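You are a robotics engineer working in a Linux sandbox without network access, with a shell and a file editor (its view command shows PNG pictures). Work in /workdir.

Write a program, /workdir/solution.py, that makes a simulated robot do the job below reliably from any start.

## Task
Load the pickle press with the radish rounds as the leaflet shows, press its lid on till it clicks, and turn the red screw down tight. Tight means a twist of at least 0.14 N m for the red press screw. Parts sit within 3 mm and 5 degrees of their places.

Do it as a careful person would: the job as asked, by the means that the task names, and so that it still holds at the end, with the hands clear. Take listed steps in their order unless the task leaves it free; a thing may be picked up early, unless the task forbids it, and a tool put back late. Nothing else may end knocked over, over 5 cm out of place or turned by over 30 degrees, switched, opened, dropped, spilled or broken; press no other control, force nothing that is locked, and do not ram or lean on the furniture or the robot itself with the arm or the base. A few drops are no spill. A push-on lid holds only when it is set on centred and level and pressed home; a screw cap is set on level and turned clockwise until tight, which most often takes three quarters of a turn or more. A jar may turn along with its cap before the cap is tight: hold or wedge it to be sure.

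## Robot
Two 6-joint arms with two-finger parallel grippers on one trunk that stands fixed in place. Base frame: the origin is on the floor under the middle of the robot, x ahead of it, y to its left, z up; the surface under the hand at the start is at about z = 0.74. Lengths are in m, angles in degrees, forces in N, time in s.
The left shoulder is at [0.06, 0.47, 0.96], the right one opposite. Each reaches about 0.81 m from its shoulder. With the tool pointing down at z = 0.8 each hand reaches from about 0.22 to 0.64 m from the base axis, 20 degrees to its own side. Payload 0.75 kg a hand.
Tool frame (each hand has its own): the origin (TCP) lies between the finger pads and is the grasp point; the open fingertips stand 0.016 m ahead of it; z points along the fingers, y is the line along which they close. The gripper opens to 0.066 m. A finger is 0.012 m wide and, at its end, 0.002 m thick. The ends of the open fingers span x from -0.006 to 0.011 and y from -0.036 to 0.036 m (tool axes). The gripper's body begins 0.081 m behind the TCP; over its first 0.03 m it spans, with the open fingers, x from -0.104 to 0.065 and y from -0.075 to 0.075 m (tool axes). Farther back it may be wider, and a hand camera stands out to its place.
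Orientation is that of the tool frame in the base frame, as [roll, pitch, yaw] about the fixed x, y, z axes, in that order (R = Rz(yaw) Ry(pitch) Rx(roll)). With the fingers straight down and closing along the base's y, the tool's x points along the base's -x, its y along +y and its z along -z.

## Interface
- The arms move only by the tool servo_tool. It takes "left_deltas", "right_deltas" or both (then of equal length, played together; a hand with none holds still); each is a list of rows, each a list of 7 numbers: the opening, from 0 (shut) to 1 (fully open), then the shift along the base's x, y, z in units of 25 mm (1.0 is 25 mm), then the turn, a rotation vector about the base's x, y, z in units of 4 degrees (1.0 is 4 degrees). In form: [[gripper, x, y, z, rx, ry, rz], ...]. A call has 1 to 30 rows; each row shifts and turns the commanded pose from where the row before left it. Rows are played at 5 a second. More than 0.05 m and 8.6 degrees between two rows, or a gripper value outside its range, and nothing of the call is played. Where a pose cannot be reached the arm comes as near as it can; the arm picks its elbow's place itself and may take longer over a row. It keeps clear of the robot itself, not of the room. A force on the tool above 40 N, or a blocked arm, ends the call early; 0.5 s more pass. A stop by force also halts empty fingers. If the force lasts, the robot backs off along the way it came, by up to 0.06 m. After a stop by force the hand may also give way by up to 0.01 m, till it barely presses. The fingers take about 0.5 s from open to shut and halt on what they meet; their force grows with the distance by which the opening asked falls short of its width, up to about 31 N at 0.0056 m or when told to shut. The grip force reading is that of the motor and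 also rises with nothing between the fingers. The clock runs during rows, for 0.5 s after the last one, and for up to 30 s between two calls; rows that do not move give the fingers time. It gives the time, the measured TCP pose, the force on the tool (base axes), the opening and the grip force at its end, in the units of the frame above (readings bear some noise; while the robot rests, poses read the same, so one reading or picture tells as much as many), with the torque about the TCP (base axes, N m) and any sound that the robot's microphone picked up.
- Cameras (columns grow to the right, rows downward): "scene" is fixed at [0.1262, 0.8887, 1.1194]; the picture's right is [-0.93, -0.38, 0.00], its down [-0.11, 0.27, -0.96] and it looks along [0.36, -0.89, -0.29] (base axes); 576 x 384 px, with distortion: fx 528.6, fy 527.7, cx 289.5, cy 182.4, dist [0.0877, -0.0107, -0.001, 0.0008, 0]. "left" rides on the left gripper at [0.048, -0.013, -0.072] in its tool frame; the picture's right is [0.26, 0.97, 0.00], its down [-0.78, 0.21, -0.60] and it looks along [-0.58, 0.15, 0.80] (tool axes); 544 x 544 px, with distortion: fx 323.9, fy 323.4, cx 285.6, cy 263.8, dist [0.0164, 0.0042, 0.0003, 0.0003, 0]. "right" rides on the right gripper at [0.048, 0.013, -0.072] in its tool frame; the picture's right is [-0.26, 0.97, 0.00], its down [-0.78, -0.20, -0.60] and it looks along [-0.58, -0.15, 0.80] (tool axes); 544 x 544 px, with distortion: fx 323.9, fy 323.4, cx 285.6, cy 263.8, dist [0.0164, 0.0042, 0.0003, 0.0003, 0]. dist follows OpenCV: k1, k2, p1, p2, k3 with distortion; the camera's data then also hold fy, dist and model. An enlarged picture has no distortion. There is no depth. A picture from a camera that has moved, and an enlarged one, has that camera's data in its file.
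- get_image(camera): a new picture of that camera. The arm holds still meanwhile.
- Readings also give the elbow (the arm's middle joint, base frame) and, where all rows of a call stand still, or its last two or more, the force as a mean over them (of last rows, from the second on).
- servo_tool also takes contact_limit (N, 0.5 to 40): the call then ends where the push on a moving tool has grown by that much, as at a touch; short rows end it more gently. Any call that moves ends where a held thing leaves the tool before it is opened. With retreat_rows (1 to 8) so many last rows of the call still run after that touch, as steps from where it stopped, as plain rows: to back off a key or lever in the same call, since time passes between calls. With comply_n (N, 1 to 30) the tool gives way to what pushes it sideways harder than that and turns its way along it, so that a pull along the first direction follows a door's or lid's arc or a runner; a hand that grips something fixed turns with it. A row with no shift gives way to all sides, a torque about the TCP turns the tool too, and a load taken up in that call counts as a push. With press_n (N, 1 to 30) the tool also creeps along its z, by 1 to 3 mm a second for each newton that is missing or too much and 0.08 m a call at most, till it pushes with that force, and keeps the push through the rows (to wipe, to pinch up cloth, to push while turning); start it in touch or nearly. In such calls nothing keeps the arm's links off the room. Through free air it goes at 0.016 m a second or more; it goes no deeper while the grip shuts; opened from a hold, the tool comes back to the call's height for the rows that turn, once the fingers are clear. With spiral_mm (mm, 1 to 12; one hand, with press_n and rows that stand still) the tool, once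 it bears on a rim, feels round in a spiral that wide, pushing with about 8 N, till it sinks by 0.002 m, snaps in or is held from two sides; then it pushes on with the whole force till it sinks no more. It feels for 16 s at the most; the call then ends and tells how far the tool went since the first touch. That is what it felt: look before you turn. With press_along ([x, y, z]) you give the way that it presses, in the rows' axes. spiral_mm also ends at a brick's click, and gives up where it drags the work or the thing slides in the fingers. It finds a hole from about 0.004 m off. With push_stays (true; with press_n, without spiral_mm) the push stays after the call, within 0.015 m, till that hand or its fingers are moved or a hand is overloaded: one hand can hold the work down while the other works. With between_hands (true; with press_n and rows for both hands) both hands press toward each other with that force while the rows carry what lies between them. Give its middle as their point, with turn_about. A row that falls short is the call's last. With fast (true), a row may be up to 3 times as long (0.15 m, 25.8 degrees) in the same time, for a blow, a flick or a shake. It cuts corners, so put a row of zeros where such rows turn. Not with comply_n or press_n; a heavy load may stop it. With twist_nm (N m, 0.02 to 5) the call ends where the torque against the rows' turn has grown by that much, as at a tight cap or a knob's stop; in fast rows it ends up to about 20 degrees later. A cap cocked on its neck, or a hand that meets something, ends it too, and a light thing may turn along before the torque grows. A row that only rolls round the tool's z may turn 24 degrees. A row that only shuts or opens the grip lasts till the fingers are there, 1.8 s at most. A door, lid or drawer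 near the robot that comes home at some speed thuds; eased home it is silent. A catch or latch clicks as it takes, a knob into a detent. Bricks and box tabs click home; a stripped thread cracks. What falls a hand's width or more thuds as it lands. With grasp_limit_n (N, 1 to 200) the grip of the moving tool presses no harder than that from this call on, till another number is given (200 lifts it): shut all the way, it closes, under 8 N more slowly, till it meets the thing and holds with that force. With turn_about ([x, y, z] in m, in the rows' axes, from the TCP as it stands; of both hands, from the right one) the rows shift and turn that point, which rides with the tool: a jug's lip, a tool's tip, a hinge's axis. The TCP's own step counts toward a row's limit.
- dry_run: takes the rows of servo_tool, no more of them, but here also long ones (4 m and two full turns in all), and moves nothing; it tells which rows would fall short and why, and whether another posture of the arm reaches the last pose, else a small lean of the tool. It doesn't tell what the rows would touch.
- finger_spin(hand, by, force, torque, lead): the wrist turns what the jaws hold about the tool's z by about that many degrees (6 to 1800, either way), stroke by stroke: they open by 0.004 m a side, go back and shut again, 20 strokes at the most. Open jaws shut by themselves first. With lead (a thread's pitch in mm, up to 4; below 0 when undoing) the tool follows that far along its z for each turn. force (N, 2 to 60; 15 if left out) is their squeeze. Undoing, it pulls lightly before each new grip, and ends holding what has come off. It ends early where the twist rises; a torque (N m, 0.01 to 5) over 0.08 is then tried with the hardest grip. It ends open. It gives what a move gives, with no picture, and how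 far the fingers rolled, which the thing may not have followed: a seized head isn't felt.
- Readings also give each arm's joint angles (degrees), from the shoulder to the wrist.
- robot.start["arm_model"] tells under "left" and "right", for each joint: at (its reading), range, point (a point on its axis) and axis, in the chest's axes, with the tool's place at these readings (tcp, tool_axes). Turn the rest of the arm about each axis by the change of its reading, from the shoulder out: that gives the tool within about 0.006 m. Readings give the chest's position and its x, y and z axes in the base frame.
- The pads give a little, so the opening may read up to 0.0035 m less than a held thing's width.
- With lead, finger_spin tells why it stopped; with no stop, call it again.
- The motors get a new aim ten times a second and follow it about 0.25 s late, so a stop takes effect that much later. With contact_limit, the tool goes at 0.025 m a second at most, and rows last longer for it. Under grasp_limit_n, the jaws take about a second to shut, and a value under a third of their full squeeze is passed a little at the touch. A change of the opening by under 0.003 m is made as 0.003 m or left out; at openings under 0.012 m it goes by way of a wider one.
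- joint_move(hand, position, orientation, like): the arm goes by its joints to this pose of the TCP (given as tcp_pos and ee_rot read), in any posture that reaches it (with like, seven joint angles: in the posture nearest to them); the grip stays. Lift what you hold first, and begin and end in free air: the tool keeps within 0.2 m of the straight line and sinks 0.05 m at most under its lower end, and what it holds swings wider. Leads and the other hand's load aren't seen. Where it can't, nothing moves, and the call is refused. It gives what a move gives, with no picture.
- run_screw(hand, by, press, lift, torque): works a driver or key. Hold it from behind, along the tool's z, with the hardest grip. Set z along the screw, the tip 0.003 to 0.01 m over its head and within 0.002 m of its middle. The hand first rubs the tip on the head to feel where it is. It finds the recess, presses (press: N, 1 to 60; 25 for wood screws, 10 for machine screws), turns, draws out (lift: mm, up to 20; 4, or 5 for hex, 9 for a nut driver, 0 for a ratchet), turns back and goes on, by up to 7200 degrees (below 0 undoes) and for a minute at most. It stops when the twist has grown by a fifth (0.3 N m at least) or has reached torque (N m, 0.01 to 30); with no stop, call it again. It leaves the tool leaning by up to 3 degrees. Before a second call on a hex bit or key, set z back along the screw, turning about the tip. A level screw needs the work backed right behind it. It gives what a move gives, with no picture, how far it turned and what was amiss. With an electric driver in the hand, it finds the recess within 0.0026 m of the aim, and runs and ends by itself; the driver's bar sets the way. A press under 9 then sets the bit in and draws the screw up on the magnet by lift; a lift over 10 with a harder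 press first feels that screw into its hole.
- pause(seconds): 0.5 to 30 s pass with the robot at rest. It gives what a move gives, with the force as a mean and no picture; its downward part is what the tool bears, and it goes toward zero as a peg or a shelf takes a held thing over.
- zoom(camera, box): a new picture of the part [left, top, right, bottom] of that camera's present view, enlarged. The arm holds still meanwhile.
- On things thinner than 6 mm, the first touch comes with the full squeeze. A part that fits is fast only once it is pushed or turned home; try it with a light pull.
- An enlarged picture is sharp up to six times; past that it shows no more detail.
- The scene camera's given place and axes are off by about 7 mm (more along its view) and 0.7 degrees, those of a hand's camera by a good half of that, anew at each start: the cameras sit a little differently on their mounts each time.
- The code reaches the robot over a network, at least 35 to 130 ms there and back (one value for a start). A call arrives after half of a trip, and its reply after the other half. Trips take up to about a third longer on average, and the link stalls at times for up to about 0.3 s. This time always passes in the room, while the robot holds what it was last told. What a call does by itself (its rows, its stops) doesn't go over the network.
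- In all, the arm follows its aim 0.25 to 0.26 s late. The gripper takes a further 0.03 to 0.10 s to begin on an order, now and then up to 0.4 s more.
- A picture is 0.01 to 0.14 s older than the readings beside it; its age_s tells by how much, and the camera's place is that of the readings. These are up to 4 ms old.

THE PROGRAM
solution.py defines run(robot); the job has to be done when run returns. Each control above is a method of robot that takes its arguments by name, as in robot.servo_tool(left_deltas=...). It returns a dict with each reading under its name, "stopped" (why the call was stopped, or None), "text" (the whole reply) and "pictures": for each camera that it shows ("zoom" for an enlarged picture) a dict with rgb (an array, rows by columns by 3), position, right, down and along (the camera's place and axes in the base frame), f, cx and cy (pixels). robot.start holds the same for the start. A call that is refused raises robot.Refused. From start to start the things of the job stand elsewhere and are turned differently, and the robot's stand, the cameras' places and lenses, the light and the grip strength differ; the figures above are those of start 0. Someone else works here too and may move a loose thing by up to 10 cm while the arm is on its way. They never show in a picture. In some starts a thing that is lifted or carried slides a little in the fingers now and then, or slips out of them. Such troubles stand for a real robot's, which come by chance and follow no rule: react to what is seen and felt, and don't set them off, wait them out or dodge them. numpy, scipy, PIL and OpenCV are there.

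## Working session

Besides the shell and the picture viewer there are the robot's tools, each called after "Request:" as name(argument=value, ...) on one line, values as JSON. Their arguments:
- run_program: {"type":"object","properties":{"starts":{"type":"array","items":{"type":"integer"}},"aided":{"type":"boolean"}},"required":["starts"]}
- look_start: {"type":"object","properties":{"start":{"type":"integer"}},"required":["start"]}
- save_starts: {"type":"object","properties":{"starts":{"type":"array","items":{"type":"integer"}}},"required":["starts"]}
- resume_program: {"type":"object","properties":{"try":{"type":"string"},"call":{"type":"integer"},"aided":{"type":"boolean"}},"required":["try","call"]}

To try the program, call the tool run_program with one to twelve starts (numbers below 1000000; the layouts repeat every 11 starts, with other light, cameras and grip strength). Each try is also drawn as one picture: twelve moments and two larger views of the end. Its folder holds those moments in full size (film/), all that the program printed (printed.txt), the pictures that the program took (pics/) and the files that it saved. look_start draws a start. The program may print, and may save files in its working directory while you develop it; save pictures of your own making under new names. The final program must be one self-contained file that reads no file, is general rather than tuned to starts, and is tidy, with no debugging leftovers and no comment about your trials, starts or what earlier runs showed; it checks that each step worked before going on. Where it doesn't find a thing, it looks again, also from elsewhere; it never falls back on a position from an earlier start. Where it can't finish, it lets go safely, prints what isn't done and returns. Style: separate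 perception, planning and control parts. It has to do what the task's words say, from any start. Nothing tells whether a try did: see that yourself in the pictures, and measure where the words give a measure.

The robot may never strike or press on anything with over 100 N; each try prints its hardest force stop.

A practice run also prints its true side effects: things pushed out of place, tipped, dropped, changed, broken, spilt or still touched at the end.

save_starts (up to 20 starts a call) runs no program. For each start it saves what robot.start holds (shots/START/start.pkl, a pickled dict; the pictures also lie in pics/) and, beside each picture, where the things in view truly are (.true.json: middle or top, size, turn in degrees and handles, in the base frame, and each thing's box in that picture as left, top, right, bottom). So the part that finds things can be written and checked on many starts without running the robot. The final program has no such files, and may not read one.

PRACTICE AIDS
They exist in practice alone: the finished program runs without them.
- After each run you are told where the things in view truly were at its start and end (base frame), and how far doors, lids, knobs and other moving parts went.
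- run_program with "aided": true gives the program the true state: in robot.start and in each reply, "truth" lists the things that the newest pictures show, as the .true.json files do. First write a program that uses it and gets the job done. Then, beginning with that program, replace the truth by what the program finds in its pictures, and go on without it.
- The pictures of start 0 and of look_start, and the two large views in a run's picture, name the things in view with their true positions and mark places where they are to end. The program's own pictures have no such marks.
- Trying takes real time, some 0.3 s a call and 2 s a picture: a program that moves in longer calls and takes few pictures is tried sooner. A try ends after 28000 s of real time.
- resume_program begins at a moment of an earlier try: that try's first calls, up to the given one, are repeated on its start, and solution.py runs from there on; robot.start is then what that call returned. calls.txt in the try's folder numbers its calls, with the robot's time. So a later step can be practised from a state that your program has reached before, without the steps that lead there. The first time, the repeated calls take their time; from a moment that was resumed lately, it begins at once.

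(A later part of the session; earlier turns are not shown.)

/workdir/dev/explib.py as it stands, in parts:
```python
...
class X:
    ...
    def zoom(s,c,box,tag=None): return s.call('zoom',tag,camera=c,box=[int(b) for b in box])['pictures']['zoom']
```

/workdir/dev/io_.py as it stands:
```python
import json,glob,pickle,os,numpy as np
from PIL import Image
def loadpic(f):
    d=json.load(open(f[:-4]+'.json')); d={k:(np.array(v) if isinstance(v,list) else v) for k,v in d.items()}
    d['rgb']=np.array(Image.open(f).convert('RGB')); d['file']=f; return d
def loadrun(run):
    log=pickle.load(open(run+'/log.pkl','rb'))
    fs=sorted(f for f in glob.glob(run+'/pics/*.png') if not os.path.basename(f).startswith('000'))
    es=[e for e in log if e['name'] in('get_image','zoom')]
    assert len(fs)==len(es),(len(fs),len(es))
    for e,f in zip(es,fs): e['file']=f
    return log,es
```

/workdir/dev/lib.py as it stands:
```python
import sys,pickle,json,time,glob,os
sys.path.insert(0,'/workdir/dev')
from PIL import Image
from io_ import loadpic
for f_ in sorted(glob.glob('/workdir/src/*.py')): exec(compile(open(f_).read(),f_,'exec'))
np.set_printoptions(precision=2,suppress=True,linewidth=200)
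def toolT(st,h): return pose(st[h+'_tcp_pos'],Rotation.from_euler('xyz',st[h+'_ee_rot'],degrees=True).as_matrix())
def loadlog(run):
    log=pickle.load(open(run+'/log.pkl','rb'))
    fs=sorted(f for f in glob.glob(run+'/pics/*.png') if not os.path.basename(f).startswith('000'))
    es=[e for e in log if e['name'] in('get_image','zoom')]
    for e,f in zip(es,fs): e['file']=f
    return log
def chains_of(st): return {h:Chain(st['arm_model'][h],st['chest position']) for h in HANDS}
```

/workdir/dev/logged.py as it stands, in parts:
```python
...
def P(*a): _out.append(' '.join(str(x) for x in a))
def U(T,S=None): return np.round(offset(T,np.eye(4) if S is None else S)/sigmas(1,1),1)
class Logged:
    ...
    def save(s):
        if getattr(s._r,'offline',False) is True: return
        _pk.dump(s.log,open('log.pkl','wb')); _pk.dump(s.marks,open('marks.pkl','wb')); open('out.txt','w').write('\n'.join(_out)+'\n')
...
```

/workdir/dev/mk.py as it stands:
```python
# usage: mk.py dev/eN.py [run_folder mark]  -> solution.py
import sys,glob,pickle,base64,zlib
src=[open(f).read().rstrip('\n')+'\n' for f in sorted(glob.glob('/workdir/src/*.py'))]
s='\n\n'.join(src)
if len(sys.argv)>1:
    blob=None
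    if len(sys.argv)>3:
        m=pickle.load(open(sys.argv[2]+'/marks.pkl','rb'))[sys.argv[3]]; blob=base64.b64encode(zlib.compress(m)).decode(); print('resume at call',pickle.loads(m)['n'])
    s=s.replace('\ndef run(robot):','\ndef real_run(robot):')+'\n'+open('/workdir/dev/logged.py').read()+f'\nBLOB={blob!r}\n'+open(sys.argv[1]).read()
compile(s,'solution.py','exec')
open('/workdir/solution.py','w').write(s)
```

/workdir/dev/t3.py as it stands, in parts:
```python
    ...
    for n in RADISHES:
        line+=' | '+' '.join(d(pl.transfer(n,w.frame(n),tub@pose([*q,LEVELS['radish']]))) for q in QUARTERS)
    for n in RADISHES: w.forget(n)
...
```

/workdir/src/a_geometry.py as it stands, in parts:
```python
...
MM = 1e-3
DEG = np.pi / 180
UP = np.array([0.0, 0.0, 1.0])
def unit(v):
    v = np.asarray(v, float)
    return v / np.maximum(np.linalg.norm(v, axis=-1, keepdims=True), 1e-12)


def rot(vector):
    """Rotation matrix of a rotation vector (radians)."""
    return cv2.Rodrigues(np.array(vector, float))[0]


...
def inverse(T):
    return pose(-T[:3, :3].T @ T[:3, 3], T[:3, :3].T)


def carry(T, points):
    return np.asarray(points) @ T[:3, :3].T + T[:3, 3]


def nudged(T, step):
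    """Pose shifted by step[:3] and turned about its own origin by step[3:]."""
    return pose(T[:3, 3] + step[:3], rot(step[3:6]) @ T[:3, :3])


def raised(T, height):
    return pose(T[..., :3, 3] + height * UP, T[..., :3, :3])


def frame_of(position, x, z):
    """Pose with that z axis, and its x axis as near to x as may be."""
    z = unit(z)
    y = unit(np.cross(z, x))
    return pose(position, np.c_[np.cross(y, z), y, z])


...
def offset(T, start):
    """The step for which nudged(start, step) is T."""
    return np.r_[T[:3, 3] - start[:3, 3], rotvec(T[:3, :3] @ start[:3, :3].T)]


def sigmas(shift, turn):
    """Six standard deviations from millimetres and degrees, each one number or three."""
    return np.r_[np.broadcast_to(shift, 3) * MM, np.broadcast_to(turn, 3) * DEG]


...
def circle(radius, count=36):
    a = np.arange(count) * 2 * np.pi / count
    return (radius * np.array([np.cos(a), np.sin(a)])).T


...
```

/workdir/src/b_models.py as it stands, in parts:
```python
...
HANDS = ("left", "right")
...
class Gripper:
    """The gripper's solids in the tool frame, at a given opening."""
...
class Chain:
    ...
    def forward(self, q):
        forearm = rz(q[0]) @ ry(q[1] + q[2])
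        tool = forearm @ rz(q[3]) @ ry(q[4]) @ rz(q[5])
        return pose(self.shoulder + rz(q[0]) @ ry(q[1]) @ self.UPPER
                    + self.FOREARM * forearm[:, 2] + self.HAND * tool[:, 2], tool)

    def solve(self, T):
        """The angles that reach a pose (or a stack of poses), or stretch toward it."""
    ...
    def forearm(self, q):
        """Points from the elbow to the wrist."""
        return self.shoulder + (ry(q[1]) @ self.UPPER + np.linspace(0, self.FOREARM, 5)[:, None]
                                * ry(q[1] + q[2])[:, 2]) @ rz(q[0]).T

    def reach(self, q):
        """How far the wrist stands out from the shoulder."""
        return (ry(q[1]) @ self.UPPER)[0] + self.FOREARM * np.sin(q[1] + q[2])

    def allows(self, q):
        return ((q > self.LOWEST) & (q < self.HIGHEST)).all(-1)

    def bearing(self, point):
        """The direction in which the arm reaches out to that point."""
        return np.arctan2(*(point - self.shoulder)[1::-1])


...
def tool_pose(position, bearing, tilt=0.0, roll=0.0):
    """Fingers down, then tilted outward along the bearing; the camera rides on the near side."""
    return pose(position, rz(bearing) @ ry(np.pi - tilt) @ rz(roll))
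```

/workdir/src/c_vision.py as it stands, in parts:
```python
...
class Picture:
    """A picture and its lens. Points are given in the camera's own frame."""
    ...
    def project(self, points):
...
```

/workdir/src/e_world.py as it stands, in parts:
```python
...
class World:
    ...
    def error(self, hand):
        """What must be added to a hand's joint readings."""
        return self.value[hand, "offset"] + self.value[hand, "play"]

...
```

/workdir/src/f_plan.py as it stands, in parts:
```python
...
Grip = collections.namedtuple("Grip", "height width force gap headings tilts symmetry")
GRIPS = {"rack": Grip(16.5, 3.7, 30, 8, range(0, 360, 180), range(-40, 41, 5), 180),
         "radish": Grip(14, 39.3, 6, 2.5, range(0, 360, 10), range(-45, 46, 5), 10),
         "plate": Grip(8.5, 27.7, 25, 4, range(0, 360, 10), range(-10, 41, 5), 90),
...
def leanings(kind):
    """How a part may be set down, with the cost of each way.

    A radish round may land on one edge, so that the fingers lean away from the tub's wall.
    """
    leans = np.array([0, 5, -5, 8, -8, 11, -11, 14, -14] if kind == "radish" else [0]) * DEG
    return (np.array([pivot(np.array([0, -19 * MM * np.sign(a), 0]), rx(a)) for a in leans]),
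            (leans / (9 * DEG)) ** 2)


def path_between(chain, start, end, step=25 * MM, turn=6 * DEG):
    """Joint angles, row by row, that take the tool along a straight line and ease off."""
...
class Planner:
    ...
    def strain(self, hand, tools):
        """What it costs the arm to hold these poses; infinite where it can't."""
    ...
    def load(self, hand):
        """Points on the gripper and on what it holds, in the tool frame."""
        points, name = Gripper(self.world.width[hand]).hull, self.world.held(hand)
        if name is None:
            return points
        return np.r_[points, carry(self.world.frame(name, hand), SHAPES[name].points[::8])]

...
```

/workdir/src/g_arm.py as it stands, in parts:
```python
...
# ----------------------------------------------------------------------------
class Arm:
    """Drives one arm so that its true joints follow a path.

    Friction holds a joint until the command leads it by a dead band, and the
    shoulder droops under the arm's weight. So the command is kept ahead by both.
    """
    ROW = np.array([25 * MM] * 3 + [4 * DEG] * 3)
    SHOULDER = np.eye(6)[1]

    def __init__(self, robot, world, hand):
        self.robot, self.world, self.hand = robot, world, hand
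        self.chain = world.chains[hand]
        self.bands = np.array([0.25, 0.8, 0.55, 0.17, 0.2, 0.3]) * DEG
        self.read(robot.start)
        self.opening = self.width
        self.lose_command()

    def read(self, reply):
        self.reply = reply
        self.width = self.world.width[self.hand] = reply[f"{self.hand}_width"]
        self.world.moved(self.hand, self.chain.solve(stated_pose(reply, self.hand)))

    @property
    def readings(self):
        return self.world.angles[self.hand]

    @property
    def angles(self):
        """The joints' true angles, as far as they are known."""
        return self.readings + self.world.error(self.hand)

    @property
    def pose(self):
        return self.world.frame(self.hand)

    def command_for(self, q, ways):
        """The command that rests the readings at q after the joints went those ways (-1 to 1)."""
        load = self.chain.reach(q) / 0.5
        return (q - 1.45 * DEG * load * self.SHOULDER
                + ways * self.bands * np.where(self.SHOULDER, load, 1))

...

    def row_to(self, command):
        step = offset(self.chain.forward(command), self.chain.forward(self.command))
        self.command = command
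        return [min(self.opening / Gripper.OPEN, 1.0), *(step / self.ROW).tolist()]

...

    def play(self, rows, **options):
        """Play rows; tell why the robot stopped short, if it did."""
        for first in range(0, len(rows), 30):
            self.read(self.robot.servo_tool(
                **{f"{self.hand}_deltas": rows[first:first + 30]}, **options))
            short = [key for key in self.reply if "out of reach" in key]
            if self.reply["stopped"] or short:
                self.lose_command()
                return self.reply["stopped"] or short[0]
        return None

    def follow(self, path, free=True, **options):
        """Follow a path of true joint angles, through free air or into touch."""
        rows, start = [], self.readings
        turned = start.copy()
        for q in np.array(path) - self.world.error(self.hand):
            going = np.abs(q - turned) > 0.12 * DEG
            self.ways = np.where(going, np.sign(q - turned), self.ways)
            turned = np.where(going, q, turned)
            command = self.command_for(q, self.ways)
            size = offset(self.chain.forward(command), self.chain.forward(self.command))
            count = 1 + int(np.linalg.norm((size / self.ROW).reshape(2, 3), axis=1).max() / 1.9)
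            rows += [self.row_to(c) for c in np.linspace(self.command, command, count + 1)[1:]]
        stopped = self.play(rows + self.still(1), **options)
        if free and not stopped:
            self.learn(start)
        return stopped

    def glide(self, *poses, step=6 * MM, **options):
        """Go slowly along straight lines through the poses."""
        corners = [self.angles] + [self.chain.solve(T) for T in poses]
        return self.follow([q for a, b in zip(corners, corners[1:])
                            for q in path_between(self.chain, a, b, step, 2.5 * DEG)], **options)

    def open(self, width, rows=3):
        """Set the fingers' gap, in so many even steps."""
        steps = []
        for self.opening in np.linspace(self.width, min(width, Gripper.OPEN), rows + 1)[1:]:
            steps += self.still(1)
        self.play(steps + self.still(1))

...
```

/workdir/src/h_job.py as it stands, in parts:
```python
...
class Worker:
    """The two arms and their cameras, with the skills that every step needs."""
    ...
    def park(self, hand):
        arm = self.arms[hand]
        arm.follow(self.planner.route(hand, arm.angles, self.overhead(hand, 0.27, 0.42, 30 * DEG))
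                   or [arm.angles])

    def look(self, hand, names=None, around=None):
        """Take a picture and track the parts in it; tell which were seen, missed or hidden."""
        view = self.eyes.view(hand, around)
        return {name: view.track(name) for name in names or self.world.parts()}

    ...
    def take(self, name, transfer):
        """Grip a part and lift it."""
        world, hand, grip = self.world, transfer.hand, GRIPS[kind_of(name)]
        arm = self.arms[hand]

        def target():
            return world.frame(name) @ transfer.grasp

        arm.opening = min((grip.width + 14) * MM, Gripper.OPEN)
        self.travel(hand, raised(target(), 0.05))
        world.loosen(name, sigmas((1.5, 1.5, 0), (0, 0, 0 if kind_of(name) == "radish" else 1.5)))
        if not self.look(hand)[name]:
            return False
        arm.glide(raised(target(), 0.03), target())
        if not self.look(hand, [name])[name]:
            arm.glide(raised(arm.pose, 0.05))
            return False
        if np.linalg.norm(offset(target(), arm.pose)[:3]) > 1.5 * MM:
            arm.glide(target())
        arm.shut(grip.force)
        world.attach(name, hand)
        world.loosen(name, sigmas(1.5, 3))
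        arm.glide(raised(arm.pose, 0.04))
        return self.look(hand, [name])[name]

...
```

```bash
cd /workdir && cat runs/014*/out.txt
```

```text
Traceback (most recent call last):
  File "solution.py", line 1439, in run
    try: experiment(robot)
         ~~~~~~~~~~^^^^^^^
  File "solution.py", line 1446, in experiment
    job=Worker(R); w=job.world; h='left'; a=job.arms[h]
  File "solution.py", line 1268, in __init__
    self.eyes = Eyes(robot, self.world)
                ~~~~^^^^^^^^^^^^^^^^^^^
  File "solution.py", line 904, in __init__
    @ Picture(robot.start["pictures"][hand]).stated)
              ~~~~~~~~~~~~~~~~~~~~~~~^^^^^^
KeyError: 'left'
```

Request:
run_program(starts=[0])

```text
start 0: the program ran to its end; ended at 124 s after 83 calls; force stops 0; side effects: none; picture: runs/015_start0/film.png
truly, at the start (base frame, m): pickle press tub middle [0.442, 0.082, 0.773], turned -90.0 degrees; drain rack middle [0.31, 0.095, 0.753], turned -88.0 degrees; pressure plate middle [0.314, 0.222, 0.751], turned -88.0 degrees; radish round middle [0.35, -0.068, 0.755], turned -105.0 degrees; radish round middle [0.576, 0.023, 0.751], turned 79.0 degrees; radish round middle [0.408, -0.05, 0.759], turned -90.0 degrees; radish round middle [0.58, -0.048, 0.751], turned 79.0 degrees; pickle press lid middle [0.455, 0.261, 0.757], turned -86.0 degrees; red press screw middle [0.598, 0.239, 0.761], turned 84.0 degrees; steel tea infuser middle [0.283, -0.13, 0.762], turned -90.0 degrees; tea ball middle [0.353, -0.13, 0.751], turned -90.0 degrees; radish dish middle [0.395, -0.025, 0.744], turned -90.0 degrees; blue guest cup middle [0.423, -0.13, 0.773], turned -90.0 degrees; wooden saucer middle [0.523, -0.13, 0.746], turned -90.0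 degrees; screw holder middle [0.565, 0.17, 0.755], turned -90.0 degrees; pink napkin middle [0.367, -0.33, 0.746], its own corners [[0.253, -0.239, 0.744], [0.266, -0.483, 0.753], [0.369, -0.256, 0.745], [0.502, -0.224, 0.744]], 66% lying open
truly, at the end (base frame, m): pickle press tub middle [0.442, 0.082, 0.773], turned -90.0 degrees; drain rack middle [0.31, 0.095, 0.753], turned -88.0 degrees; pressure plate middle [0.314, 0.222, 0.751], turned -88.0 degrees; radish round middle [0.35, -0.068, 0.755], turned -105.0 degrees; radish round middle [0.576, 0.023, 0.751], turned 79.0 degrees; radish round middle [0.408, -0.05, 0.759], turned -90.0 degrees; radish round middle [0.58, -0.048, 0.751], turned 79.0 degrees; pickle press lid middle [0.455, 0.261, 0.757], turned -86.0 degrees; red press screw middle [0.598, 0.239, 0.761], turned 84.0 degrees; screw holder middle [0.565, 0.17, 0.755], turned -90.0 degrees; radish dish middle [0.395, -0.025, 0.744], turned -90.0 degrees; pink napkin middle [0.367, -0.33, 0.746], its own corners [[0.253, -0.239, 0.744], [0.266, -0.483, 0.753], [0.369, -0.256, 0.745], [0.502, -0.224, 0.744]], 66% lying open; blue guest cup middle [0.423, -0.13, 0.773], turned -90.0 degrees; tea ball middle [0.353, -0.13, 0.751], turned -90.0 degrees; wooden saucer middle [0.523, -0.13, 0.746], turned -90.0 degrees; steel tea infuser middle [0.283, -0.13, 0.762], turned -90.0 degrees
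```

```bash
cd /workdir && cat runs/015*/out.txt | cut -c1-100
```

```text
down [-2.9 -0.1 -0.4 -0.   0.1 -0. ] [-0.21 -0.28  0.53 -0.08 -0.14 -0.17]
pause [-3.1  0.  -0.7  0.1  0.2 -0. ] [-0.22 -0.24  0.51 -0.08 -0.07 -0.18]
pause [-3.3  0.3 -1.2  0.1  0.2 -0. ] [-0.21 -0.27  0.65 -0.08 -0.19 -0.17]
pause [-3.5  0.3 -1.4  0.1  0.2 -0. ] [-0.22 -0.28  0.71 -0.08 -0.23 -0.19]
still1 [-3.6  0.4 -1.6  0.1  0.3 -0. ] [-0.22 -0.23  0.67 -0.08 -0.14 -0.18]
still1 [-3.7  0.4 -1.7  0.1  0.3 -0. ] [-0.23 -0.24  0.69 -0.08 -0.16 -0.19]
still1 [-3.6  0.2 -2.1  0.1  0.3 -0. ] [-0.24 -0.17  0.67 -0.07 -0.2  -0.2 ]
still1 [-3.6  0.2 -2.2  0.2  0.4 -0. ] [-0.24 -0.11  0.58 -0.08 -0.07 -0.2 ]
still1 [-3.7  0.2 -2.4  0.2  0.4 -0. ] [-0.25 -0.1   0.62 -0.07 -0.12 -0.21]
still1 [-3.7  0.2 -2.5  0.2  0.4 -0. ] [-0.25 -0.1   0.63 -0.07 -0.13 -0.21]
still1 [-3.8  0.2 -2.6  0.2  0.4 -0. ] [-0.26 -0.1   0.66 -0.07 -0.16 -0.22]
still1 [-3.8  0.4 -2.8  0.2  0.4 -0. ] [-0.24 -0.11  0.71 -0.08 -0.2  -0.2 ]
still10 [-4.   0.5 -3.1  0.2  0.4 -0.1] [-0.24 -0.07  0.69 -0.1  -0.13 -0.09]
still10 [-4.   0.4 -3.2  0.2  0.4 -0.1] [-0.25 -0.05  0.68 -0.1  -0.14 -0.1 ]
still10 [-4.2  0.4 -3.5  0.2  0.4 -0.1] [-0.26 -0.05  0.75 -0.09 -0.2  -0.12]
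still10 [-4.5  0.3 -3.8  0.3  0.5 -0.1] [-0.3  -0.    0.72 -0.09 -0.12 -0.16]
down [-1.2 -0.3 -0.4  0.1 -0.1 -0.1] [-0.17 -0.09  0.23  0.14 -0.14 -0.15]
pause [-1.2 -0.1 -0.7  0.1  0.  -0.1] [-0.15 -0.04  0.19  0.13 -0.05 -0.13]
pause [-1.3  0.1 -0.9  0.1  0.  -0.1] [-0.14 -0.06  0.27  0.13 -0.11 -0.12]
pause [-1.2 -0.1 -1.2  0.1  0.  -0.1] [-0.15  0.    0.24  0.13 -0.14 -0.13]
still1 [-1.2 -0.  -1.4  0.2  0.1 -0.1] [-0.14  0.06  0.17  0.13 -0.03 -0.12]
still1 [-1.3  0.1 -1.5  0.2  0.1 -0.1] [-0.14  0.04  0.22  0.13 -0.06 -0.12]
still1 [-1.3  0.2 -1.7  0.2  0.1  0. ] [-0.14  0.05  0.25  0.15 -0.1  -0.22]
still1 [-1.3  0.5 -1.9  0.2  0.1  0. ] [-0.11  0.03  0.33  0.14 -0.15 -0.19]
still1 [-1.4  0.6 -2.1  0.2  0.1  0. ] [-0.11  0.02  0.38  0.14 -0.2  -0.19]
still1 [-1.4  0.7 -2.2  0.3  0.2  0. ] [-0.09  0.07  0.31  0.14 -0.08 -0.18]
still1 [-1.4  0.8 -2.3  0.3  0.2  0. ] [-0.08  0.07  0.33  0.13 -0.1  -0.17]
still1 [-0.9  0.3 -2.3  0.1  0.   0. ] [-0.09  0.08  0.34  0.14 -0.32 -0.18]
still10 [-1.3  0.5 -2.5  0.1  0.   0. ] [-0.11  0.02  0.48  0.14 -0.4  -0.19]
still10 [-1.4  0.8 -3.   0.2  0.1  0. ] [-0.09  0.07  0.49  0.14 -0.36 -0.17]
still10 [-1.7  1.1 -3.5  0.3  0.2  0. ] [-0.08  0.09  0.55  0.13 -0.34 -0.16]
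still10 [-1.8  1.3 -3.8  0.3  0.2  0. ] [-0.07  0.08  0.64  0.13 -0.41 -0.15]
updown [-0.2  0.3  0.4 -0.1 -0.2  0. ] [-0.03 -0.2   0.26  0.13 -0.26 -0.12]
updown [-0.   0.  -0.2 -0.1 -0.2  0. ] [-0.05 -0.09  0.22  0.14 -0.32 -0.13]
updown [-0.8  0.7  0.7 -0.1 -0.2  0. ] [-0.05 -0.35  0.43  0.14 -0.29 -0.13]
updown [-0.6  1.2 -0.6 -0.1 -0.2  0. ] [ 0.02 -0.28  0.6   0.12 -0.52 -0.06]
updown [-0.8  0.9  1.2 -0.1 -0.2  0. ] [-0.03 -0.41  0.43  0.13 -0.22 -0.11]
updown [-0.2  2.3  0.9  0.  -0.3  0. ] [ 0.12 -0.46  0.58  0.22 -0.31 -0.01]
updown [ 1.1  1.3  0.5 -0.1 -0.2  0. ] [ 0.17 -0.15  0.16  0.09 -0.21  0.12]
updown [ 0.6  1.7  1.5 -0.1 -0.2  0. ] [ 0.17 -0.34  0.25  0.09 -0.11  0.11]
updown1 [ 1.   1.5  0.6 -0.1 -0.2  0. ] [ 0.19 -0.19  0.21  0.09 -0.22  0.13]
updown1 [ 0.2  1.4 -0.3 -0.1 -0.2 -0.1] [ 0.12 -0.22  0.44  0.08 -0.42  0.16]
updown1 [-0.2  0.9  1.3 -0.1 -0.2 -0.1] [ 0.03 -0.34  0.29  0.1  -0.16  0.07]
updown1 [-1.1  1.8  1.1 -0.1 -0.2 -0.1] [ 0.05 -0.54  0.66  0.09 -0.32  0.08]
updown1 [-1.   1.9  2.9 -0.1 -0.2 -0.1] [ 0.06 -0.68  0.5   0.09 -0.02  0.1 ]
updown1 [-0.8  1.6  1.2 -0.1 -0.2 -0.1] [ 0.05 -0.49  0.55  0.09 -0.27  0.09]
updown1 [-0.4  1.4  0.2 -0.1 -0.2 -0.1] [ 0.07 -0.34  0.52  0.09 -0.38  0.1 ]
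updown1 [ 0.9  0.2  0.2 -0.1 -0.2 -0.1] [ 0.06 -0.03  0.03  0.09 -0.2   0.1 ]
updown16 [-0.1  1.4  0.  -0.1 -0.2  0. ] [ 0.08 -0.28  0.48  0.11 -0.39  0.01]
updown16 [-0.5  1.6 -0.1 -0.1 -0.2  0. ] [ 0.07 -0.35  0.6   0.11 -0.45 -0.  ]
updown16 [ 0.2  1.1 -1.7 -0.1 -0.2  0. ] [ 0.08 -0.08  0.5   0.11 -0.63  0.01]
updown16 [ 0.3  1.2 -0.6 -0.1 -0.2  0. ] [ 0.1  -0.16  0.41  0.11 -0.45  0.03]
updown16 [ 0.   1.3 -2.  -0.1 -0.2  0. ] [ 0.08 -0.1   0.61  0.11 -0.7   0.01]
updown16 [ 0.1  1.3 -3.3 -0.1 -0.2  0. ] [ 0.09  0.01  0.7   0.11 -0.91  0.02]
updown16 [ 0.3  1.2 -3.9 -0.1 -0.2  0. ] [ 0.1   0.1   0.69  0.11 -0.98  0.03]
updown16 [ 0.4  1.4 -3.9  0.  -0.1  0. ] [ 0.13  0.14  0.6   0.1  -0.84  0.06]
```

```bash
cd /workdir && export OMP_NUM_THREADS=1
python3 - <<'E'
s=open('src/b_models.py').read()
a=s.index("    def reach(self, q):"); b=s.index("    def allows(self, q):")
s=s[:a]+'''    def torques(self, q):
        """What the weight of the links puts on the joints, per unit of a link's weight."""
        def energy(angles):
            elbow, middle = self.forearm(angles)[[0, 2], 2]
            return elbow / 2 + middle + carry(self.forward(angles), [-0.01, 0, -0.12])[2]

        return (energy(q) - np.array([energy(q + step) for step in 1e-6 * np.eye(6)])) / 1e-6

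'''+s[b:]
open('src/b_models.py','w').write(s)
s=open('src/g_arm.py').read()
a=s.index("class Arm:"); b=s.index("    def read(self, reply):")
s=s[:a]+'''class Arm:
    """Drives one arm so that its true joints follow a path.

    The joints droop under the arm's weight, and friction holds each until the
    command leads it by a dead band. So the command is kept ahead by both, and is
    taken back to the band's middle after a move, where the joints don't creep.
    A small Kalman filter learns where the robot's own command lies (six values),
    how it wanders (three) and how wide the bands are (six).
    """
    ROW = np.array([25 * MM] * 3 + [4 * DEG] * 3)
    DROOP = np.array([0, 1.37, 1.05, 6.0, 5.5, 0]) * DEG
    LOADED_BANDS = np.array([0, 0.68, 0, 0, 0, 0]) * DEG
    SCATTER = np.array([0.06, 0.09, 0.13, 0.12, 0.14, 0.16]) * DEG
    WANDER = 0.7 * MM

    def __init__(self, robot, world, hand):
        self.robot, self.world, self.hand = robot, world, hand
        self.chain = world.chains[hand]
        self.bands, self.wander = np.array([0.28, 0.13, 0.47, 0.11, 0.1, 0.3]) * DEG, np.zeros(3)
        self.covariance = np.diag(np.r_[np.zeros(6), np.full(3, self.WANDER),
                                        np.full(6, 0.08 * DEG)] ** 2)
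        self.read(robot.start)
        self.opening = self.width
        self.lose_command()

'''+s[b:]
a=s.index("    def command_for(self, q, ways):"); b=s.index("    def row_to(self, command):")
s=s[:a]+'''    def command_for(self, q, ways=0):
        """The command that rests the readings at q after the joints went those ways (-1 to 1)."""
        torques = self.chain.torques(q)
        return q - self.DROOP * torques + ways * (self.bands + self.LOADED_BANDS * np.abs(torques))

    def lose_command(self):
        """The robot has set its own command; guess it, and learn it anew from the next moves."""
        self.command = self.command_for(self.readings)
        self.covariance[:6], self.covariance[:, :6] = 0, 0
        self.covariance[:6, :6] = np.diag(sigmas(4, 0.5) ** 2)

    def shift_command(self, step):
        self.command = self.chain.solve(nudged(self.chain.forward(self.command), step))

    def fade(self, distance):
        """The farther the tool goes, the less of the command's wander is left."""
        kept = np.exp(-distance / (40 * MM))
        self.shift_command(np.r_[(kept - 1) * self.wander, np.zeros(3)])
        self.wander = kept * self.wander
        self.covariance[6:9] *= kept
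        self.covariance[:, 6:9] *= kept
        self.covariance[6:9, 6:9] += (1 - kept ** 2) * self.WANDER ** 2 * np.eye(3)

    def learn(self, start, goal, ways):
        """Joints that have slid in free air show where the command is, and how wide their band."""
        slid = (self.readings - start) * ways > 0.3 * DEG
        joints = np.linalg.inv(self.chain.slopes(goal))
        slopes = np.c_[joints, joints[:, :3], -np.diag(ways)][slid]
        expected = slopes @ self.covariance @ slopes.T + np.diag(self.SCATTER[slid] ** 2)
        gain = self.covariance @ slopes.T @ np.linalg.inv(expected)
        limit = 3 * np.sqrt(np.diag(expected))
        step = gain @ np.clip((self.readings - goal)[slid], -limit, limit)
        self.covariance -= gain @ slopes @ self.covariance
        self.shift_command(step[:6] + np.r_[step[6:9], np.zeros(3)])
        self.wander, self.bands = self.wander + step[6:9], self.bands + step[9:]

'''+s[b:]
a=s.index("    def row_to(self, command):"); b=s.index("    def play(self, rows")
s=s[:a]+'''    def rows_to(self, command):
        """The rows that take the command there; a single one, unless it would be too long."""
        size = offset(self.chain.forward(command), self.chain.forward(self.command)) / self.ROW
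        count = 1 + int(np.linalg.norm(size.reshape(2, 3), axis=1).max() / 1.9)
        self.command = command
        return [[min(self.opening / Gripper.OPEN, 1.0), *(size / count).tolist()]] * count

    def still(self, count):
        return self.rows_to(self.command) * count

'''+s[b:]
a=s.index("    def follow(self, path"); b=s.index("    def glide(self")
s=s[:a]+'''    def follow(self, path, free=True, **options):
        """Follow a path of true joint angles, through free air or into touch."""
        path = np.array(path) - self.world.error(self.hand)
        rows, start, ways = [], self.readings, np.zeros(6)
        self.fade(np.linalg.norm(offset(self.chain.forward(path[-1]),
                                        self.chain.forward(start))[:3]))
        goal = turned = start
        for q in path:
            going = np.abs(q - goal) > np.where(np.sign(q - goal) == ways, 0, 0.12 * DEG)
            turned = np.where(going & (np.sign(q - goal) != ways), goal, turned)
            ways, goal = np.where(going, np.sign(q - goal), ways), np.where(going, q, goal)
            rows += self.rows_to(self.command_for(goal, ways))
        stopped = self.play(rows + self.still(2) + self.rows_to(self.command_for(goal)), **options)
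        if free and not stopped:
            self.learn(turned, goal, ways)
        return stopped

'''+s[b:]
open('src/g_arm.py','w').write(s)
E
cat > dev/e10.py <<'E'
def experiment(R):
    job=Worker(R); w=job.world; rng=np.random.default_rng(1); M=[]
    job.park('right'); job.park('left')
    for h in HANDS:
      a=job.arms[h]; ch=a.chain; s=np.sign(ch.shoulder[1])
      for k in range(12):
        while True:
            p=np.array([rng.uniform(.3,.56),s*rng.uniform(-.08,.2),.87]); b=ch.bearing(p)
            T=pose(p,rot(np.r_[rng.normal(0,14*DEG,2),0])@tool_pose(p,b,5*DEG,rng.uniform(-50,50)*DEG)[:3,:3])
            if job.planner.strain(h,T)+job.planner.strain(h,raised(T,.05))<2.5: break
        m=[]
        def miss(X): m.append(U(a.pose,X)[:3])
        X=nudged(raised(T,.05),np.r_[rng.normal(0,.002,3),0,0,0]); a.follow(path_between(ch,a.angles,ch.solve(X))); miss(X)
        a.glide(raised(T,.035),raised(T,.012)); miss(raised(T,.012))
        a.glide(T); miss(T); X=a.pose
        a.play(a.still(12)); miss(X)
        a.glide(raised(T,.012),T); miss(T)
        a.glide(raised(T,.012),T,step=3*MM); miss(T)
        a.glide(T); miss(T)
        a.glide(T); miss(T)
        a.glide(raised(T,.04)); miss(raised(T,.04))
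        M.append(m)
      P(h,a.bands/DEG); job.park(h)
    M=np.array(M); P(np.c_[M.mean(0),np.sqrt((M**2).mean(0)),np.abs(M).max(0)])
E
python3 dev/mk.py dev/e10.py
```

```text
(no output)
```

Request:
run_program(starts=[0,103])

```text
start 0: the program ran to its end; ended at 565 s after 220 calls; force stops 0; side effects: none; picture: runs/016_start0/film.png
truly, at the start (base frame, m): pickle press tub middle [0.442, 0.082, 0.773], turned -90.0 degrees; drain rack middle [0.31, 0.095, 0.753], turned -88.0 degrees; pressure plate middle [0.314, 0.222, 0.751], turned -88.0 degrees; radish round middle [0.35, -0.068, 0.755], turned -105.0 degrees; radish round middle [0.576, 0.023, 0.751], turned 79.0 degrees; radish round middle [0.408, -0.05, 0.759], turned -90.0 degrees; radish round middle [0.58, -0.048, 0.751], turned 79.0 degrees; pickle press lid middle [0.455, 0.261, 0.757], turned -86.0 degrees; red press screw middle [0.598, 0.239, 0.761], turned 84.0 degrees; steel tea infuser middle [0.283, -0.13, 0.762], turned -90.0 degrees; tea ball middle [0.353, -0.13, 0.751], turned -90.0 degrees; radish dish middle [0.395, -0.025, 0.744], turned -90.0 degrees; blue guest cup middle [0.423, -0.13, 0.773], turned -90.0 degrees; wooden saucer middle [0.523, -0.13, 0.746], turned -90.0 degrees; screw holder middle [0.565, 0.17, 0.755], turned -90.0 degrees; pink napkin middle [0.367, -0.33, 0.746], its own corners [[0.253, -0.239, 0.744], [0.266, -0.483, 0.753], [0.369, -0.256, 0.745], [0.502, -0.224, 0.744]], 66% lying open
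truly, at the end (base frame, m): pickle press tub middle [0.442, 0.082, 0.773], turned -90.0 degrees; drain rack middle [0.31, 0.095, 0.753], turned -88.0 degrees; pressure plate middle [0.314, 0.222, 0.751], turned -88.0 degrees; radish round middle [0.35, -0.068, 0.755], turned -105.0 degrees; radish round middle [0.576, 0.023, 0.751], turned 79.0 degrees; radish round middle [0.408, -0.05, 0.759], turned -90.0 degrees; radish round middle [0.58, -0.048, 0.751], turned 79.0 degrees; pickle press lid middle [0.455, 0.261, 0.757], turned -86.0 degrees; red press screw middle [0.598, 0.239, 0.761], turned 84.0 degrees; pink napkin middle [0.367, -0.33, 0.746], its own corners [[0.253, -0.239, 0.744], [0.266, -0.483, 0.753], [0.369, -0.256, 0.745], [0.502, -0.224, 0.744]], 66% lying open; steel tea infuser middle [0.283, -0.13, 0.762], turned -90.0 degrees; tea ball middle [0.353, -0.13, 0.751], turned -90.0 degrees; blue guest cup middle [0.423, -0.13, 0.773], turned -90.0 degrees

start 103: the program ran to its end; ended at 562 s after 220 calls; force stops 0; side effects: none; picture: runs/016_start103/film.png
truly, at the start (base frame, m): pickle press tub middle [0.453, -0.055, 0.773], turned -90.0 degrees; drain rack middle [0.314, -0.051, 0.753], turned -95.0 degrees; pressure plate middle [0.401, 0.082, 0.751], turned -4.0 degrees; radish round middle [0.281, -0.158, 0.759], turned -94.0 degrees; radish round middle [0.35, -0.162, 0.759], turned -94.0 degrees; radish round middle [0.465, -0.19, 0.759], turned -97.0 degrees; radish round middle [0.613, -0.119, 0.751], turned 125.0 degrees; pickle press lid middle [0.593, 0.125, 0.757], turned 176.0 degrees; red press screw middle [0.622, -0.21, 0.761], turned -108.0 degrees; blue guest cup middle [0.423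, -0.28, 0.773], turned -90.0 degrees; tea ball middle [0.353, -0.28, 0.751], turned -90.0 degrees; steel tea infuser middle [0.283, -0.28, 0.762], turned -90.0 degrees; screw holder middle [0.565, 0.02, 0.755], turned -90.0 degrees; wooden saucer middle [0.523, -0.28, 0.746], turned -90.0 degrees; radish dish middle [0.384, -0.164, 0.744], turned -94.0 degrees; pink napkin middle [0.367, -0.48, 0.746], its own corners [[0.253, -0.389, 0.744], [0.266, -0.633, 0.753], [0.369, -0.406, 0.745], [0.502, -0.374, 0.744]], 66% lying open
truly, at the end (base frame, m): pickle press tub middle [0.453, -0.055, 0.773], turned -90.0 degrees; drain rack middle [0.314, -0.051, 0.753], turned -95.0 degrees; pressure plate middle [0.401, 0.082, 0.751], turned -4.0 degrees; radish round middle [0.281, -0.158, 0.759], turned -94.0 degrees; radish round middle [0.35, -0.162, 0.759], turned -94.0 degrees; radish round middle [0.465, -0.19, 0.759], turned -97.0 degrees; radish round middle [0.613, -0.119, 0.751], turned 125.0 degrees; pickle press lid middle [0.593, 0.125, 0.757], turned 176.0 degrees; red press screw middle [0.622, -0.21, 0.761], turned -108.0 degrees; steel tea infuser middle [0.283, -0.28, 0.762], turned -90.0 degrees; pink napkin middle [0.367, -0.48, 0.746], its own corners [[0.253, -0.389, 0.744], [0.266, -0.633, 0.753], [0.369, -0.406, 0.745], [0.502, -0.374, 0.744]], 66% lying open; tea ball middle [0.353, -0.28, 0.751], turned -90.0 degrees; blue guest cup middle [0.423, -0.28, 0.773], turned -90.0 degrees; radish dish middle [0.384, -0.164, 0.744], turned -94.0 degrees; wooden saucer middle [0.523, -0.28, 0.746], turned -90.0 degrees
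```

```bash
cd /workdir && cat runs/016*/out.txt | cut -c1-140
```

```text
left [0.18 0.14 0.36 0.04 0.06 0.3 ]
right [0.19 0.07 0.45 0.02 0.16 0.18]
[[-0.18  0.08  0.99  1.12  1.11  1.88  2.7   2.2   4.4 ]
 [-0.23  0.14  0.52  1.01  0.76  1.07  1.9   1.7   2.3 ]
 [ 0.17  0.18  0.4   0.9   1.01  0.94  2.3   2.6   2.6 ]
 [ 0.07 -0.01  0.29  0.22  0.32  0.46  0.5   1.1   1.6 ]
 [ 0.2   0.27  0.41  1.02  0.78  1.09  2.2   1.5   2.6 ]
 [ 0.14  0.02  0.12  0.87  0.9   0.82  2.1   2.1   2.4 ]
 [ 0.    0.33  0.13  0.99  1.03  1.52  2.1   2.2   5.7 ]
 [-0.    0.16  0.15  0.64  0.88  0.97  1.3   2.4   2.1 ]
 [-0.14 -0.06  0.69  0.69  0.71  1.33  1.6   1.4   3.1 ]]
left [0.27 0.1  0.34 0.07 0.11 0.22]
right [0.31 0.1  0.38 0.07 0.18 0.23]
[[-0.37 -0.07  0.83  0.84  0.82  1.2   1.5   1.8   2.8 ]
 [-0.35  0.01  0.3   0.85  0.79  1.11  1.7   1.3   2.5 ]
 [-0.05 -0.15  0.23  0.65  0.81  1.02  1.5   1.5   2.6 ]
 [ 0.05 -0.06  0.18  0.22  0.29  0.27  0.9   1.    0.6 ]
 [-0.12 -0.3   0.32  0.78  0.8   0.79  1.5   1.7   1.8 ]
 [-0.45 -0.11  0.09  0.89  0.69  0.65  1.5   1.6   1.6 ]
 [-0.05 -0.03  0.39  0.69  0.84  0.89  1.5   1.8   2.2 ]
 [-0.32 -0.13  0.21  0.71  0.73  0.65  1.7   1.6   1.5 ]
 [-0.37 -0.26  0.52  0.8   0.82  1.21  1.6   1.7   3.8 ]]
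```

```bash
cd /workdir && export OMP_NUM_THREADS=1
python3 - <<'E'
s=open('src/g_arm.py').read()
s=s.replace('''    def open(self, width, rows=3):''','''    def settle(self, target, across=1.1 * MM, upright=1.4 * MM):
        """Go to the target, and try again while the miss is more than that."""
        for _ in range(7):
            miss = offset(self.pose, target)
            if np.linalg.norm(miss[:2]) < across and abs(miss[2]) < upright:
                break
            self.glide(target)

    def open(self, width, rows=3):''')
open('src/g_arm.py','w').write(s)
s=open('src/f_plan.py').read()
s=s.replace('"radish": Grip(14, 39.3, 6, 2.5,','"radish": Grip(15.5, 39.3, 5, 1.7,')
s=s.replace('''    leans = np.array([0, 5, -5, 8, -8, 11, -11, 14, -14] if kind == "radish" else [0]) * DEG''','''    leans = np.array([0, 9, -9, 13, -13, 16, -16, 19, -19] if kind == "radish" else [0]) * DEG''')
s=s.replace("(leans / (9 * DEG)) ** 2)","(leans / (14 * DEG)) ** 2)")
open('src/f_plan.py','w').write(s)
s=open('src/h_job.py').read()
s=s.replace('''        arm.glide(raised(target(), 0.03), target())
        if not self.look(hand, [name])[name]:
            arm.glide(raised(arm.pose, 0.05))
            return False
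        if np.linalg.norm(offset(target(), arm.pose)[:3]) > 1.5 * MM:
            arm.glide(target())
''','''        arm.glide(raised(target(), 0.03), raised(target(), 0.008))
        if not self.look(hand, [name])[name]:
            arm.glide(raised(arm.pose, 0.05))
            return False
        arm.settle(target(), across=1.5 * MM)
''')
open('src/h_job.py','w').write(s)
E
sed -i "s/tub@pose(\[\*q,LEVELS\['radish'\]\])/tub@pose([*q,LEVELS['radish']+.005])/" dev/t3.py; python3 dev/t3.py | cut -c1-200
```

```text
0: rack 0.0l0 | 2.3l10 2.3l10 2.3l10 2.4l10 | --- --- --- --- | 2.6l15 2.6l15 3.2l15 3.4l15 | --- --- --- --- | plate 0.0l0 | lid 0.0l0 | screw --- 2.8s
1: rack 0.0r0 | 3.8r15 2.2r5 2.2r5 2.9r10 | 3.7r15 2.2r5 2.2r0 2.8r10 | 3.7r15 2.2r5 2.2r0 2.8r10 | 3.7r15 2.2r5 2.2r0 2.8r10 | plate 0.4r15 | lid 0.9l20 | screw --- 5.2s
2: rack 0.0r5 | 3.2r20 2.2r5 2.2r0 2.5r10 | 3.1r20 2.2r5 2.2r0 2.4r10 | 3.0r20 2.2r5 2.2r0 2.4r10 | 3.0r20 2.4r10 2.4r10 2.5r10 | plate 0.2r10 | lid 0.9l20 | screw 3.4r50 5.5s
3: rack 0.0l0 | 2.6l15 3.2r20 2.3r10 2.6l10 | 2.6l15 3.1r20 2.3r10 3.2l15 | 7.8r15 3.1r20 3.2r15 --- | 2.3l10 3.9l15 2.8l10 2.3l10 | plate 0.1l0 | lid 0.0l5 | screw --- 4.5s
4: rack 0.0r0 | 3.0r20 2.2r5 2.2r0 2.4r10 | 2.9r20 2.2r5 2.2r0 2.4r10 | 2.8r20 2.2r5 2.2r0 2.4r10 | 2.9r20 2.8r20 3.7r20 6.7r20 | plate 0.7r20 | lid 1.0l25 | screw 3.7r60 4.8s
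5: rack 0.0r0 | 3.0r20 2.2r5 2.2r0 2.4r10 | 2.9r20 2.2r5 2.2r0 2.4r10 | 2.9r20 2.7r20 3.4r15 3.4r15 | 2.8r20 2.3r10 2.3r10 2.4r10 | plate 0.1r5 | lid 1.1l25 | screw --- 5.9s
6: rack 0.0r0 | 3.1r20 2.2r5 2.2r5 2.5r10 | 2.8r20 2.2r5 2.2r0 2.4r10 | --- --- --- --- | 2.8r20 2.6r15 2.6r10 2.7r10 | plate 0.4r15 | lid 0.8l20 | screw --- 5.3s
7: rack 0.0r0 | 2.2r5 2.8r15 2.4r10 2.2r0 | 2.2r5 2.7r20 2.3r10 2.2r0 | 4.0r25 3.8r25 --- 4.6r25 | 2.2r5 2.6r20 2.3r10 2.2r0 | plate 0.1r5 | lid --- | screw --- 4.8s
8: rack 0.0l5 | 2.2l5 3.9l15 2.5r10 2.3l5 | 7.9l30 5.6r30 2.5r10 7.7l30 | 2.7l20 4.0l25 6.7l20 3.5l20 | 7.9r20 5.6r30 2.8r10 --- | plate 0.1l5 | lid 0.0l5 | screw 3.8l60 2.9s
9: rack 0.0l0 | 2.2l5 2.2l5 2.2l0 2.2l0 | 2.2l5 2.2l5 2.2l0 2.2l0 | 3.2l20 2.7l20 3.9l20 4.0l20 | --- 10.1l30 12.0l30 10.2l30 | plate 0.1l5 | lid 0.0l0 | screw --- 6.5s
10: rack 0.0l0 | 2.2l5 2.3l10 2.2l0 2.2l0 | 2.2l5 2.3l10 2.2l0 2.2l0 | 6.4l25 5.9l25 --- 6.8l25 | --- --- --- --- | plate 0.0l5 | lid 0.0l0 | screw --- 3.7s
```

```bash
cd /workdir && export OMP_NUM_THREADS=1; cat > dev/e11.py <<'E'
def experiment(R):
    job=Worker(R); w=job.world; a=job.arms['left']; job.park('right')
    S=Picture(R.start['pictures']['scene']); p=np.array([.36,.36,1.0]); d=unit(p-S.stated[:3,3]); ims=[]
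    side=unit(np.cross(d,UP)); dn=np.cross(d,side)
    for Rm in (frame_of(p,d,dn)[:3,:3],frame_of(p,side,dn)[:3,:3],frame_of(p,-d,dn)[:3,:3],frame_of(p,-d+side,dn)[:3,:3]):
      for opening in (.045,):
        T=pose(p+Rm@[0,0,.07],Rm); q=a.chain.solve(T); P(q/DEG,a.chain.allows(q)); a.opening=opening
        a.follow(path_between(a.chain,a.angles,q))
        c=S.project(carry(inverse(S.stated),p)); b=[int(v) for v in np.r_[c-100,c+100]]
        pic=Picture(R.zoom(camera='scene',box=b)['pictures']['zoom'])
        _pk.dump((pic.rgb,pic.focal,pic.centre,inverse(pic.stated)@a.pose),open(f'v{len(ims)}.pkl','wb')); ims.append(0)
E
python3 dev/mk.py dev/e11.py
```

```text
(no output)
```

Request:
run_program(starts=[0])

```text
start 0: the program ran to its end; ended at 25 s after 9 calls; force stops 0; side effects: none; picture: runs/017_start0/film.png
truly, at the start (base frame, m): pickle press tub middle [0.442, 0.082, 0.773], turned -90.0 degrees; drain rack middle [0.31, 0.095, 0.753], turned -88.0 degrees; pressure plate middle [0.314, 0.222, 0.751], turned -88.0 degrees; radish round middle [0.35, -0.068, 0.755], turned -105.0 degrees; radish round middle [0.576, 0.023, 0.751], turned 79.0 degrees; radish round middle [0.408, -0.05, 0.759], turned -90.0 degrees; radish round middle [0.58, -0.048, 0.751], turned 79.0 degrees; pickle press lid middle [0.455, 0.261, 0.757], turned -86.0 degrees; red press screw middle [0.598, 0.239, 0.761], turned 84.0 degrees; steel tea infuser middle [0.283, -0.13, 0.762], turned -90.0 degrees; tea ball middle [0.353, -0.13, 0.751], turned -90.0 degrees; radish dish middle [0.395, -0.025, 0.744], turned -90.0 degrees; blue guest cup middle [0.423, -0.13, 0.773], turned -90.0 degrees; wooden saucer middle [0.523, -0.13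, 0.746], turned -90.0 degrees; screw holder middle [0.565, 0.17, 0.755], turned -90.0 degrees; pink napkin middle [0.367, -0.33, 0.746], its own corners [[0.253, -0.239, 0.744], [0.266, -0.483, 0.753], [0.369, -0.256, 0.745], [0.502, -0.224, 0.744]], 66% lying open
truly, at the end (base frame, m): pickle press tub middle [0.442, 0.082, 0.773], turned -90.0 degrees; drain rack middle [0.31, 0.095, 0.753], turned -88.0 degrees; pressure plate middle [0.314, 0.222, 0.751], turned -88.0 degrees; radish round middle [0.35, -0.068, 0.755], turned -105.0 degrees; radish round middle [0.576, 0.023, 0.751], turned 79.0 degrees; radish round middle [0.408, -0.05, 0.759], turned -90.0 degrees; radish round middle [0.58, -0.048, 0.751], turned 79.0 degrees; pickle press lid middle [0.455, 0.261, 0.757], turned -86.0 degrees; red press screw middle [0.598, 0.239, 0.761], turned 84.0 degrees; pink napkin middle [0.367, -0.33, 0.746], its own corners [[0.253, -0.239, 0.744], [0.266, -0.483, 0.753], [0.369, -0.256, 0.745], [0.502, -0.224, 0.744]], 66% lying open; screw holder middle [0.565, 0.17, 0.755], turned -90.0 degrees; steel tea infuser middle [0.283, -0.13, 0.762], turned -90.0 degrees; tea ball middle [0.353, -0.13, 0.751], turned -90.0 degrees; blue guest cup middle [0.423, -0.13, 0.773], turned -90.0 degrees; radish dish middle [0.395, -0.025, 0.744], turned -90.0 degrees
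```

```bash
cd /workdir && export OMP_NUM_THREADS=1; cat runs/017*/out.txt; cat > tmp/a.py <<'E'
exec(open('/workdir/dev/lib.py').read())
ims=[]
for k in range(4):
    rgb,f,c,T=pickle.load(open(glob.glob('runs/017*')[0]+f'/v{k}.pkl','rb')); im=np.clip(rgb.astype(float)**.6*255**.4,0,255).astype(np.uint8).copy()
    pr=lambda P:(lambda X:X[:,:2]/X[:,2:]*f+c)(carry(T,np.array(P)*MM)).round().astype(np.int32)
    for z in range(-130,21,10):
        for v in range(-110,111,10):
            P=pr([[v,0,z]] if k==1 else [[0,v,z]])[0]; 
            if k<3: cv2.circle(im,tuple(map(int,P)),2 if (v%50 or z%50) else 4,(255,0,0) if v>0 else (0,255,255),-1)
    ims.append(im)
print(ims[0].shape); Image.fromarray(np.vstack([np.hstack(ims[:2]),np.hstack(ims[2:])])).save('tmp/m.png')
E
python3 tmp/a.py
```

```text
[ -23.36    1.55  114.27    8.26   72.97 -140.24] True
[-23.36   1.55 114.27   8.26  72.97 -50.24] True
[-23.36   1.55 114.27   8.26  72.97  39.76] True
[-23.36   1.55 114.27   8.26  72.97  -5.24] True
(384, 576, 3)
```

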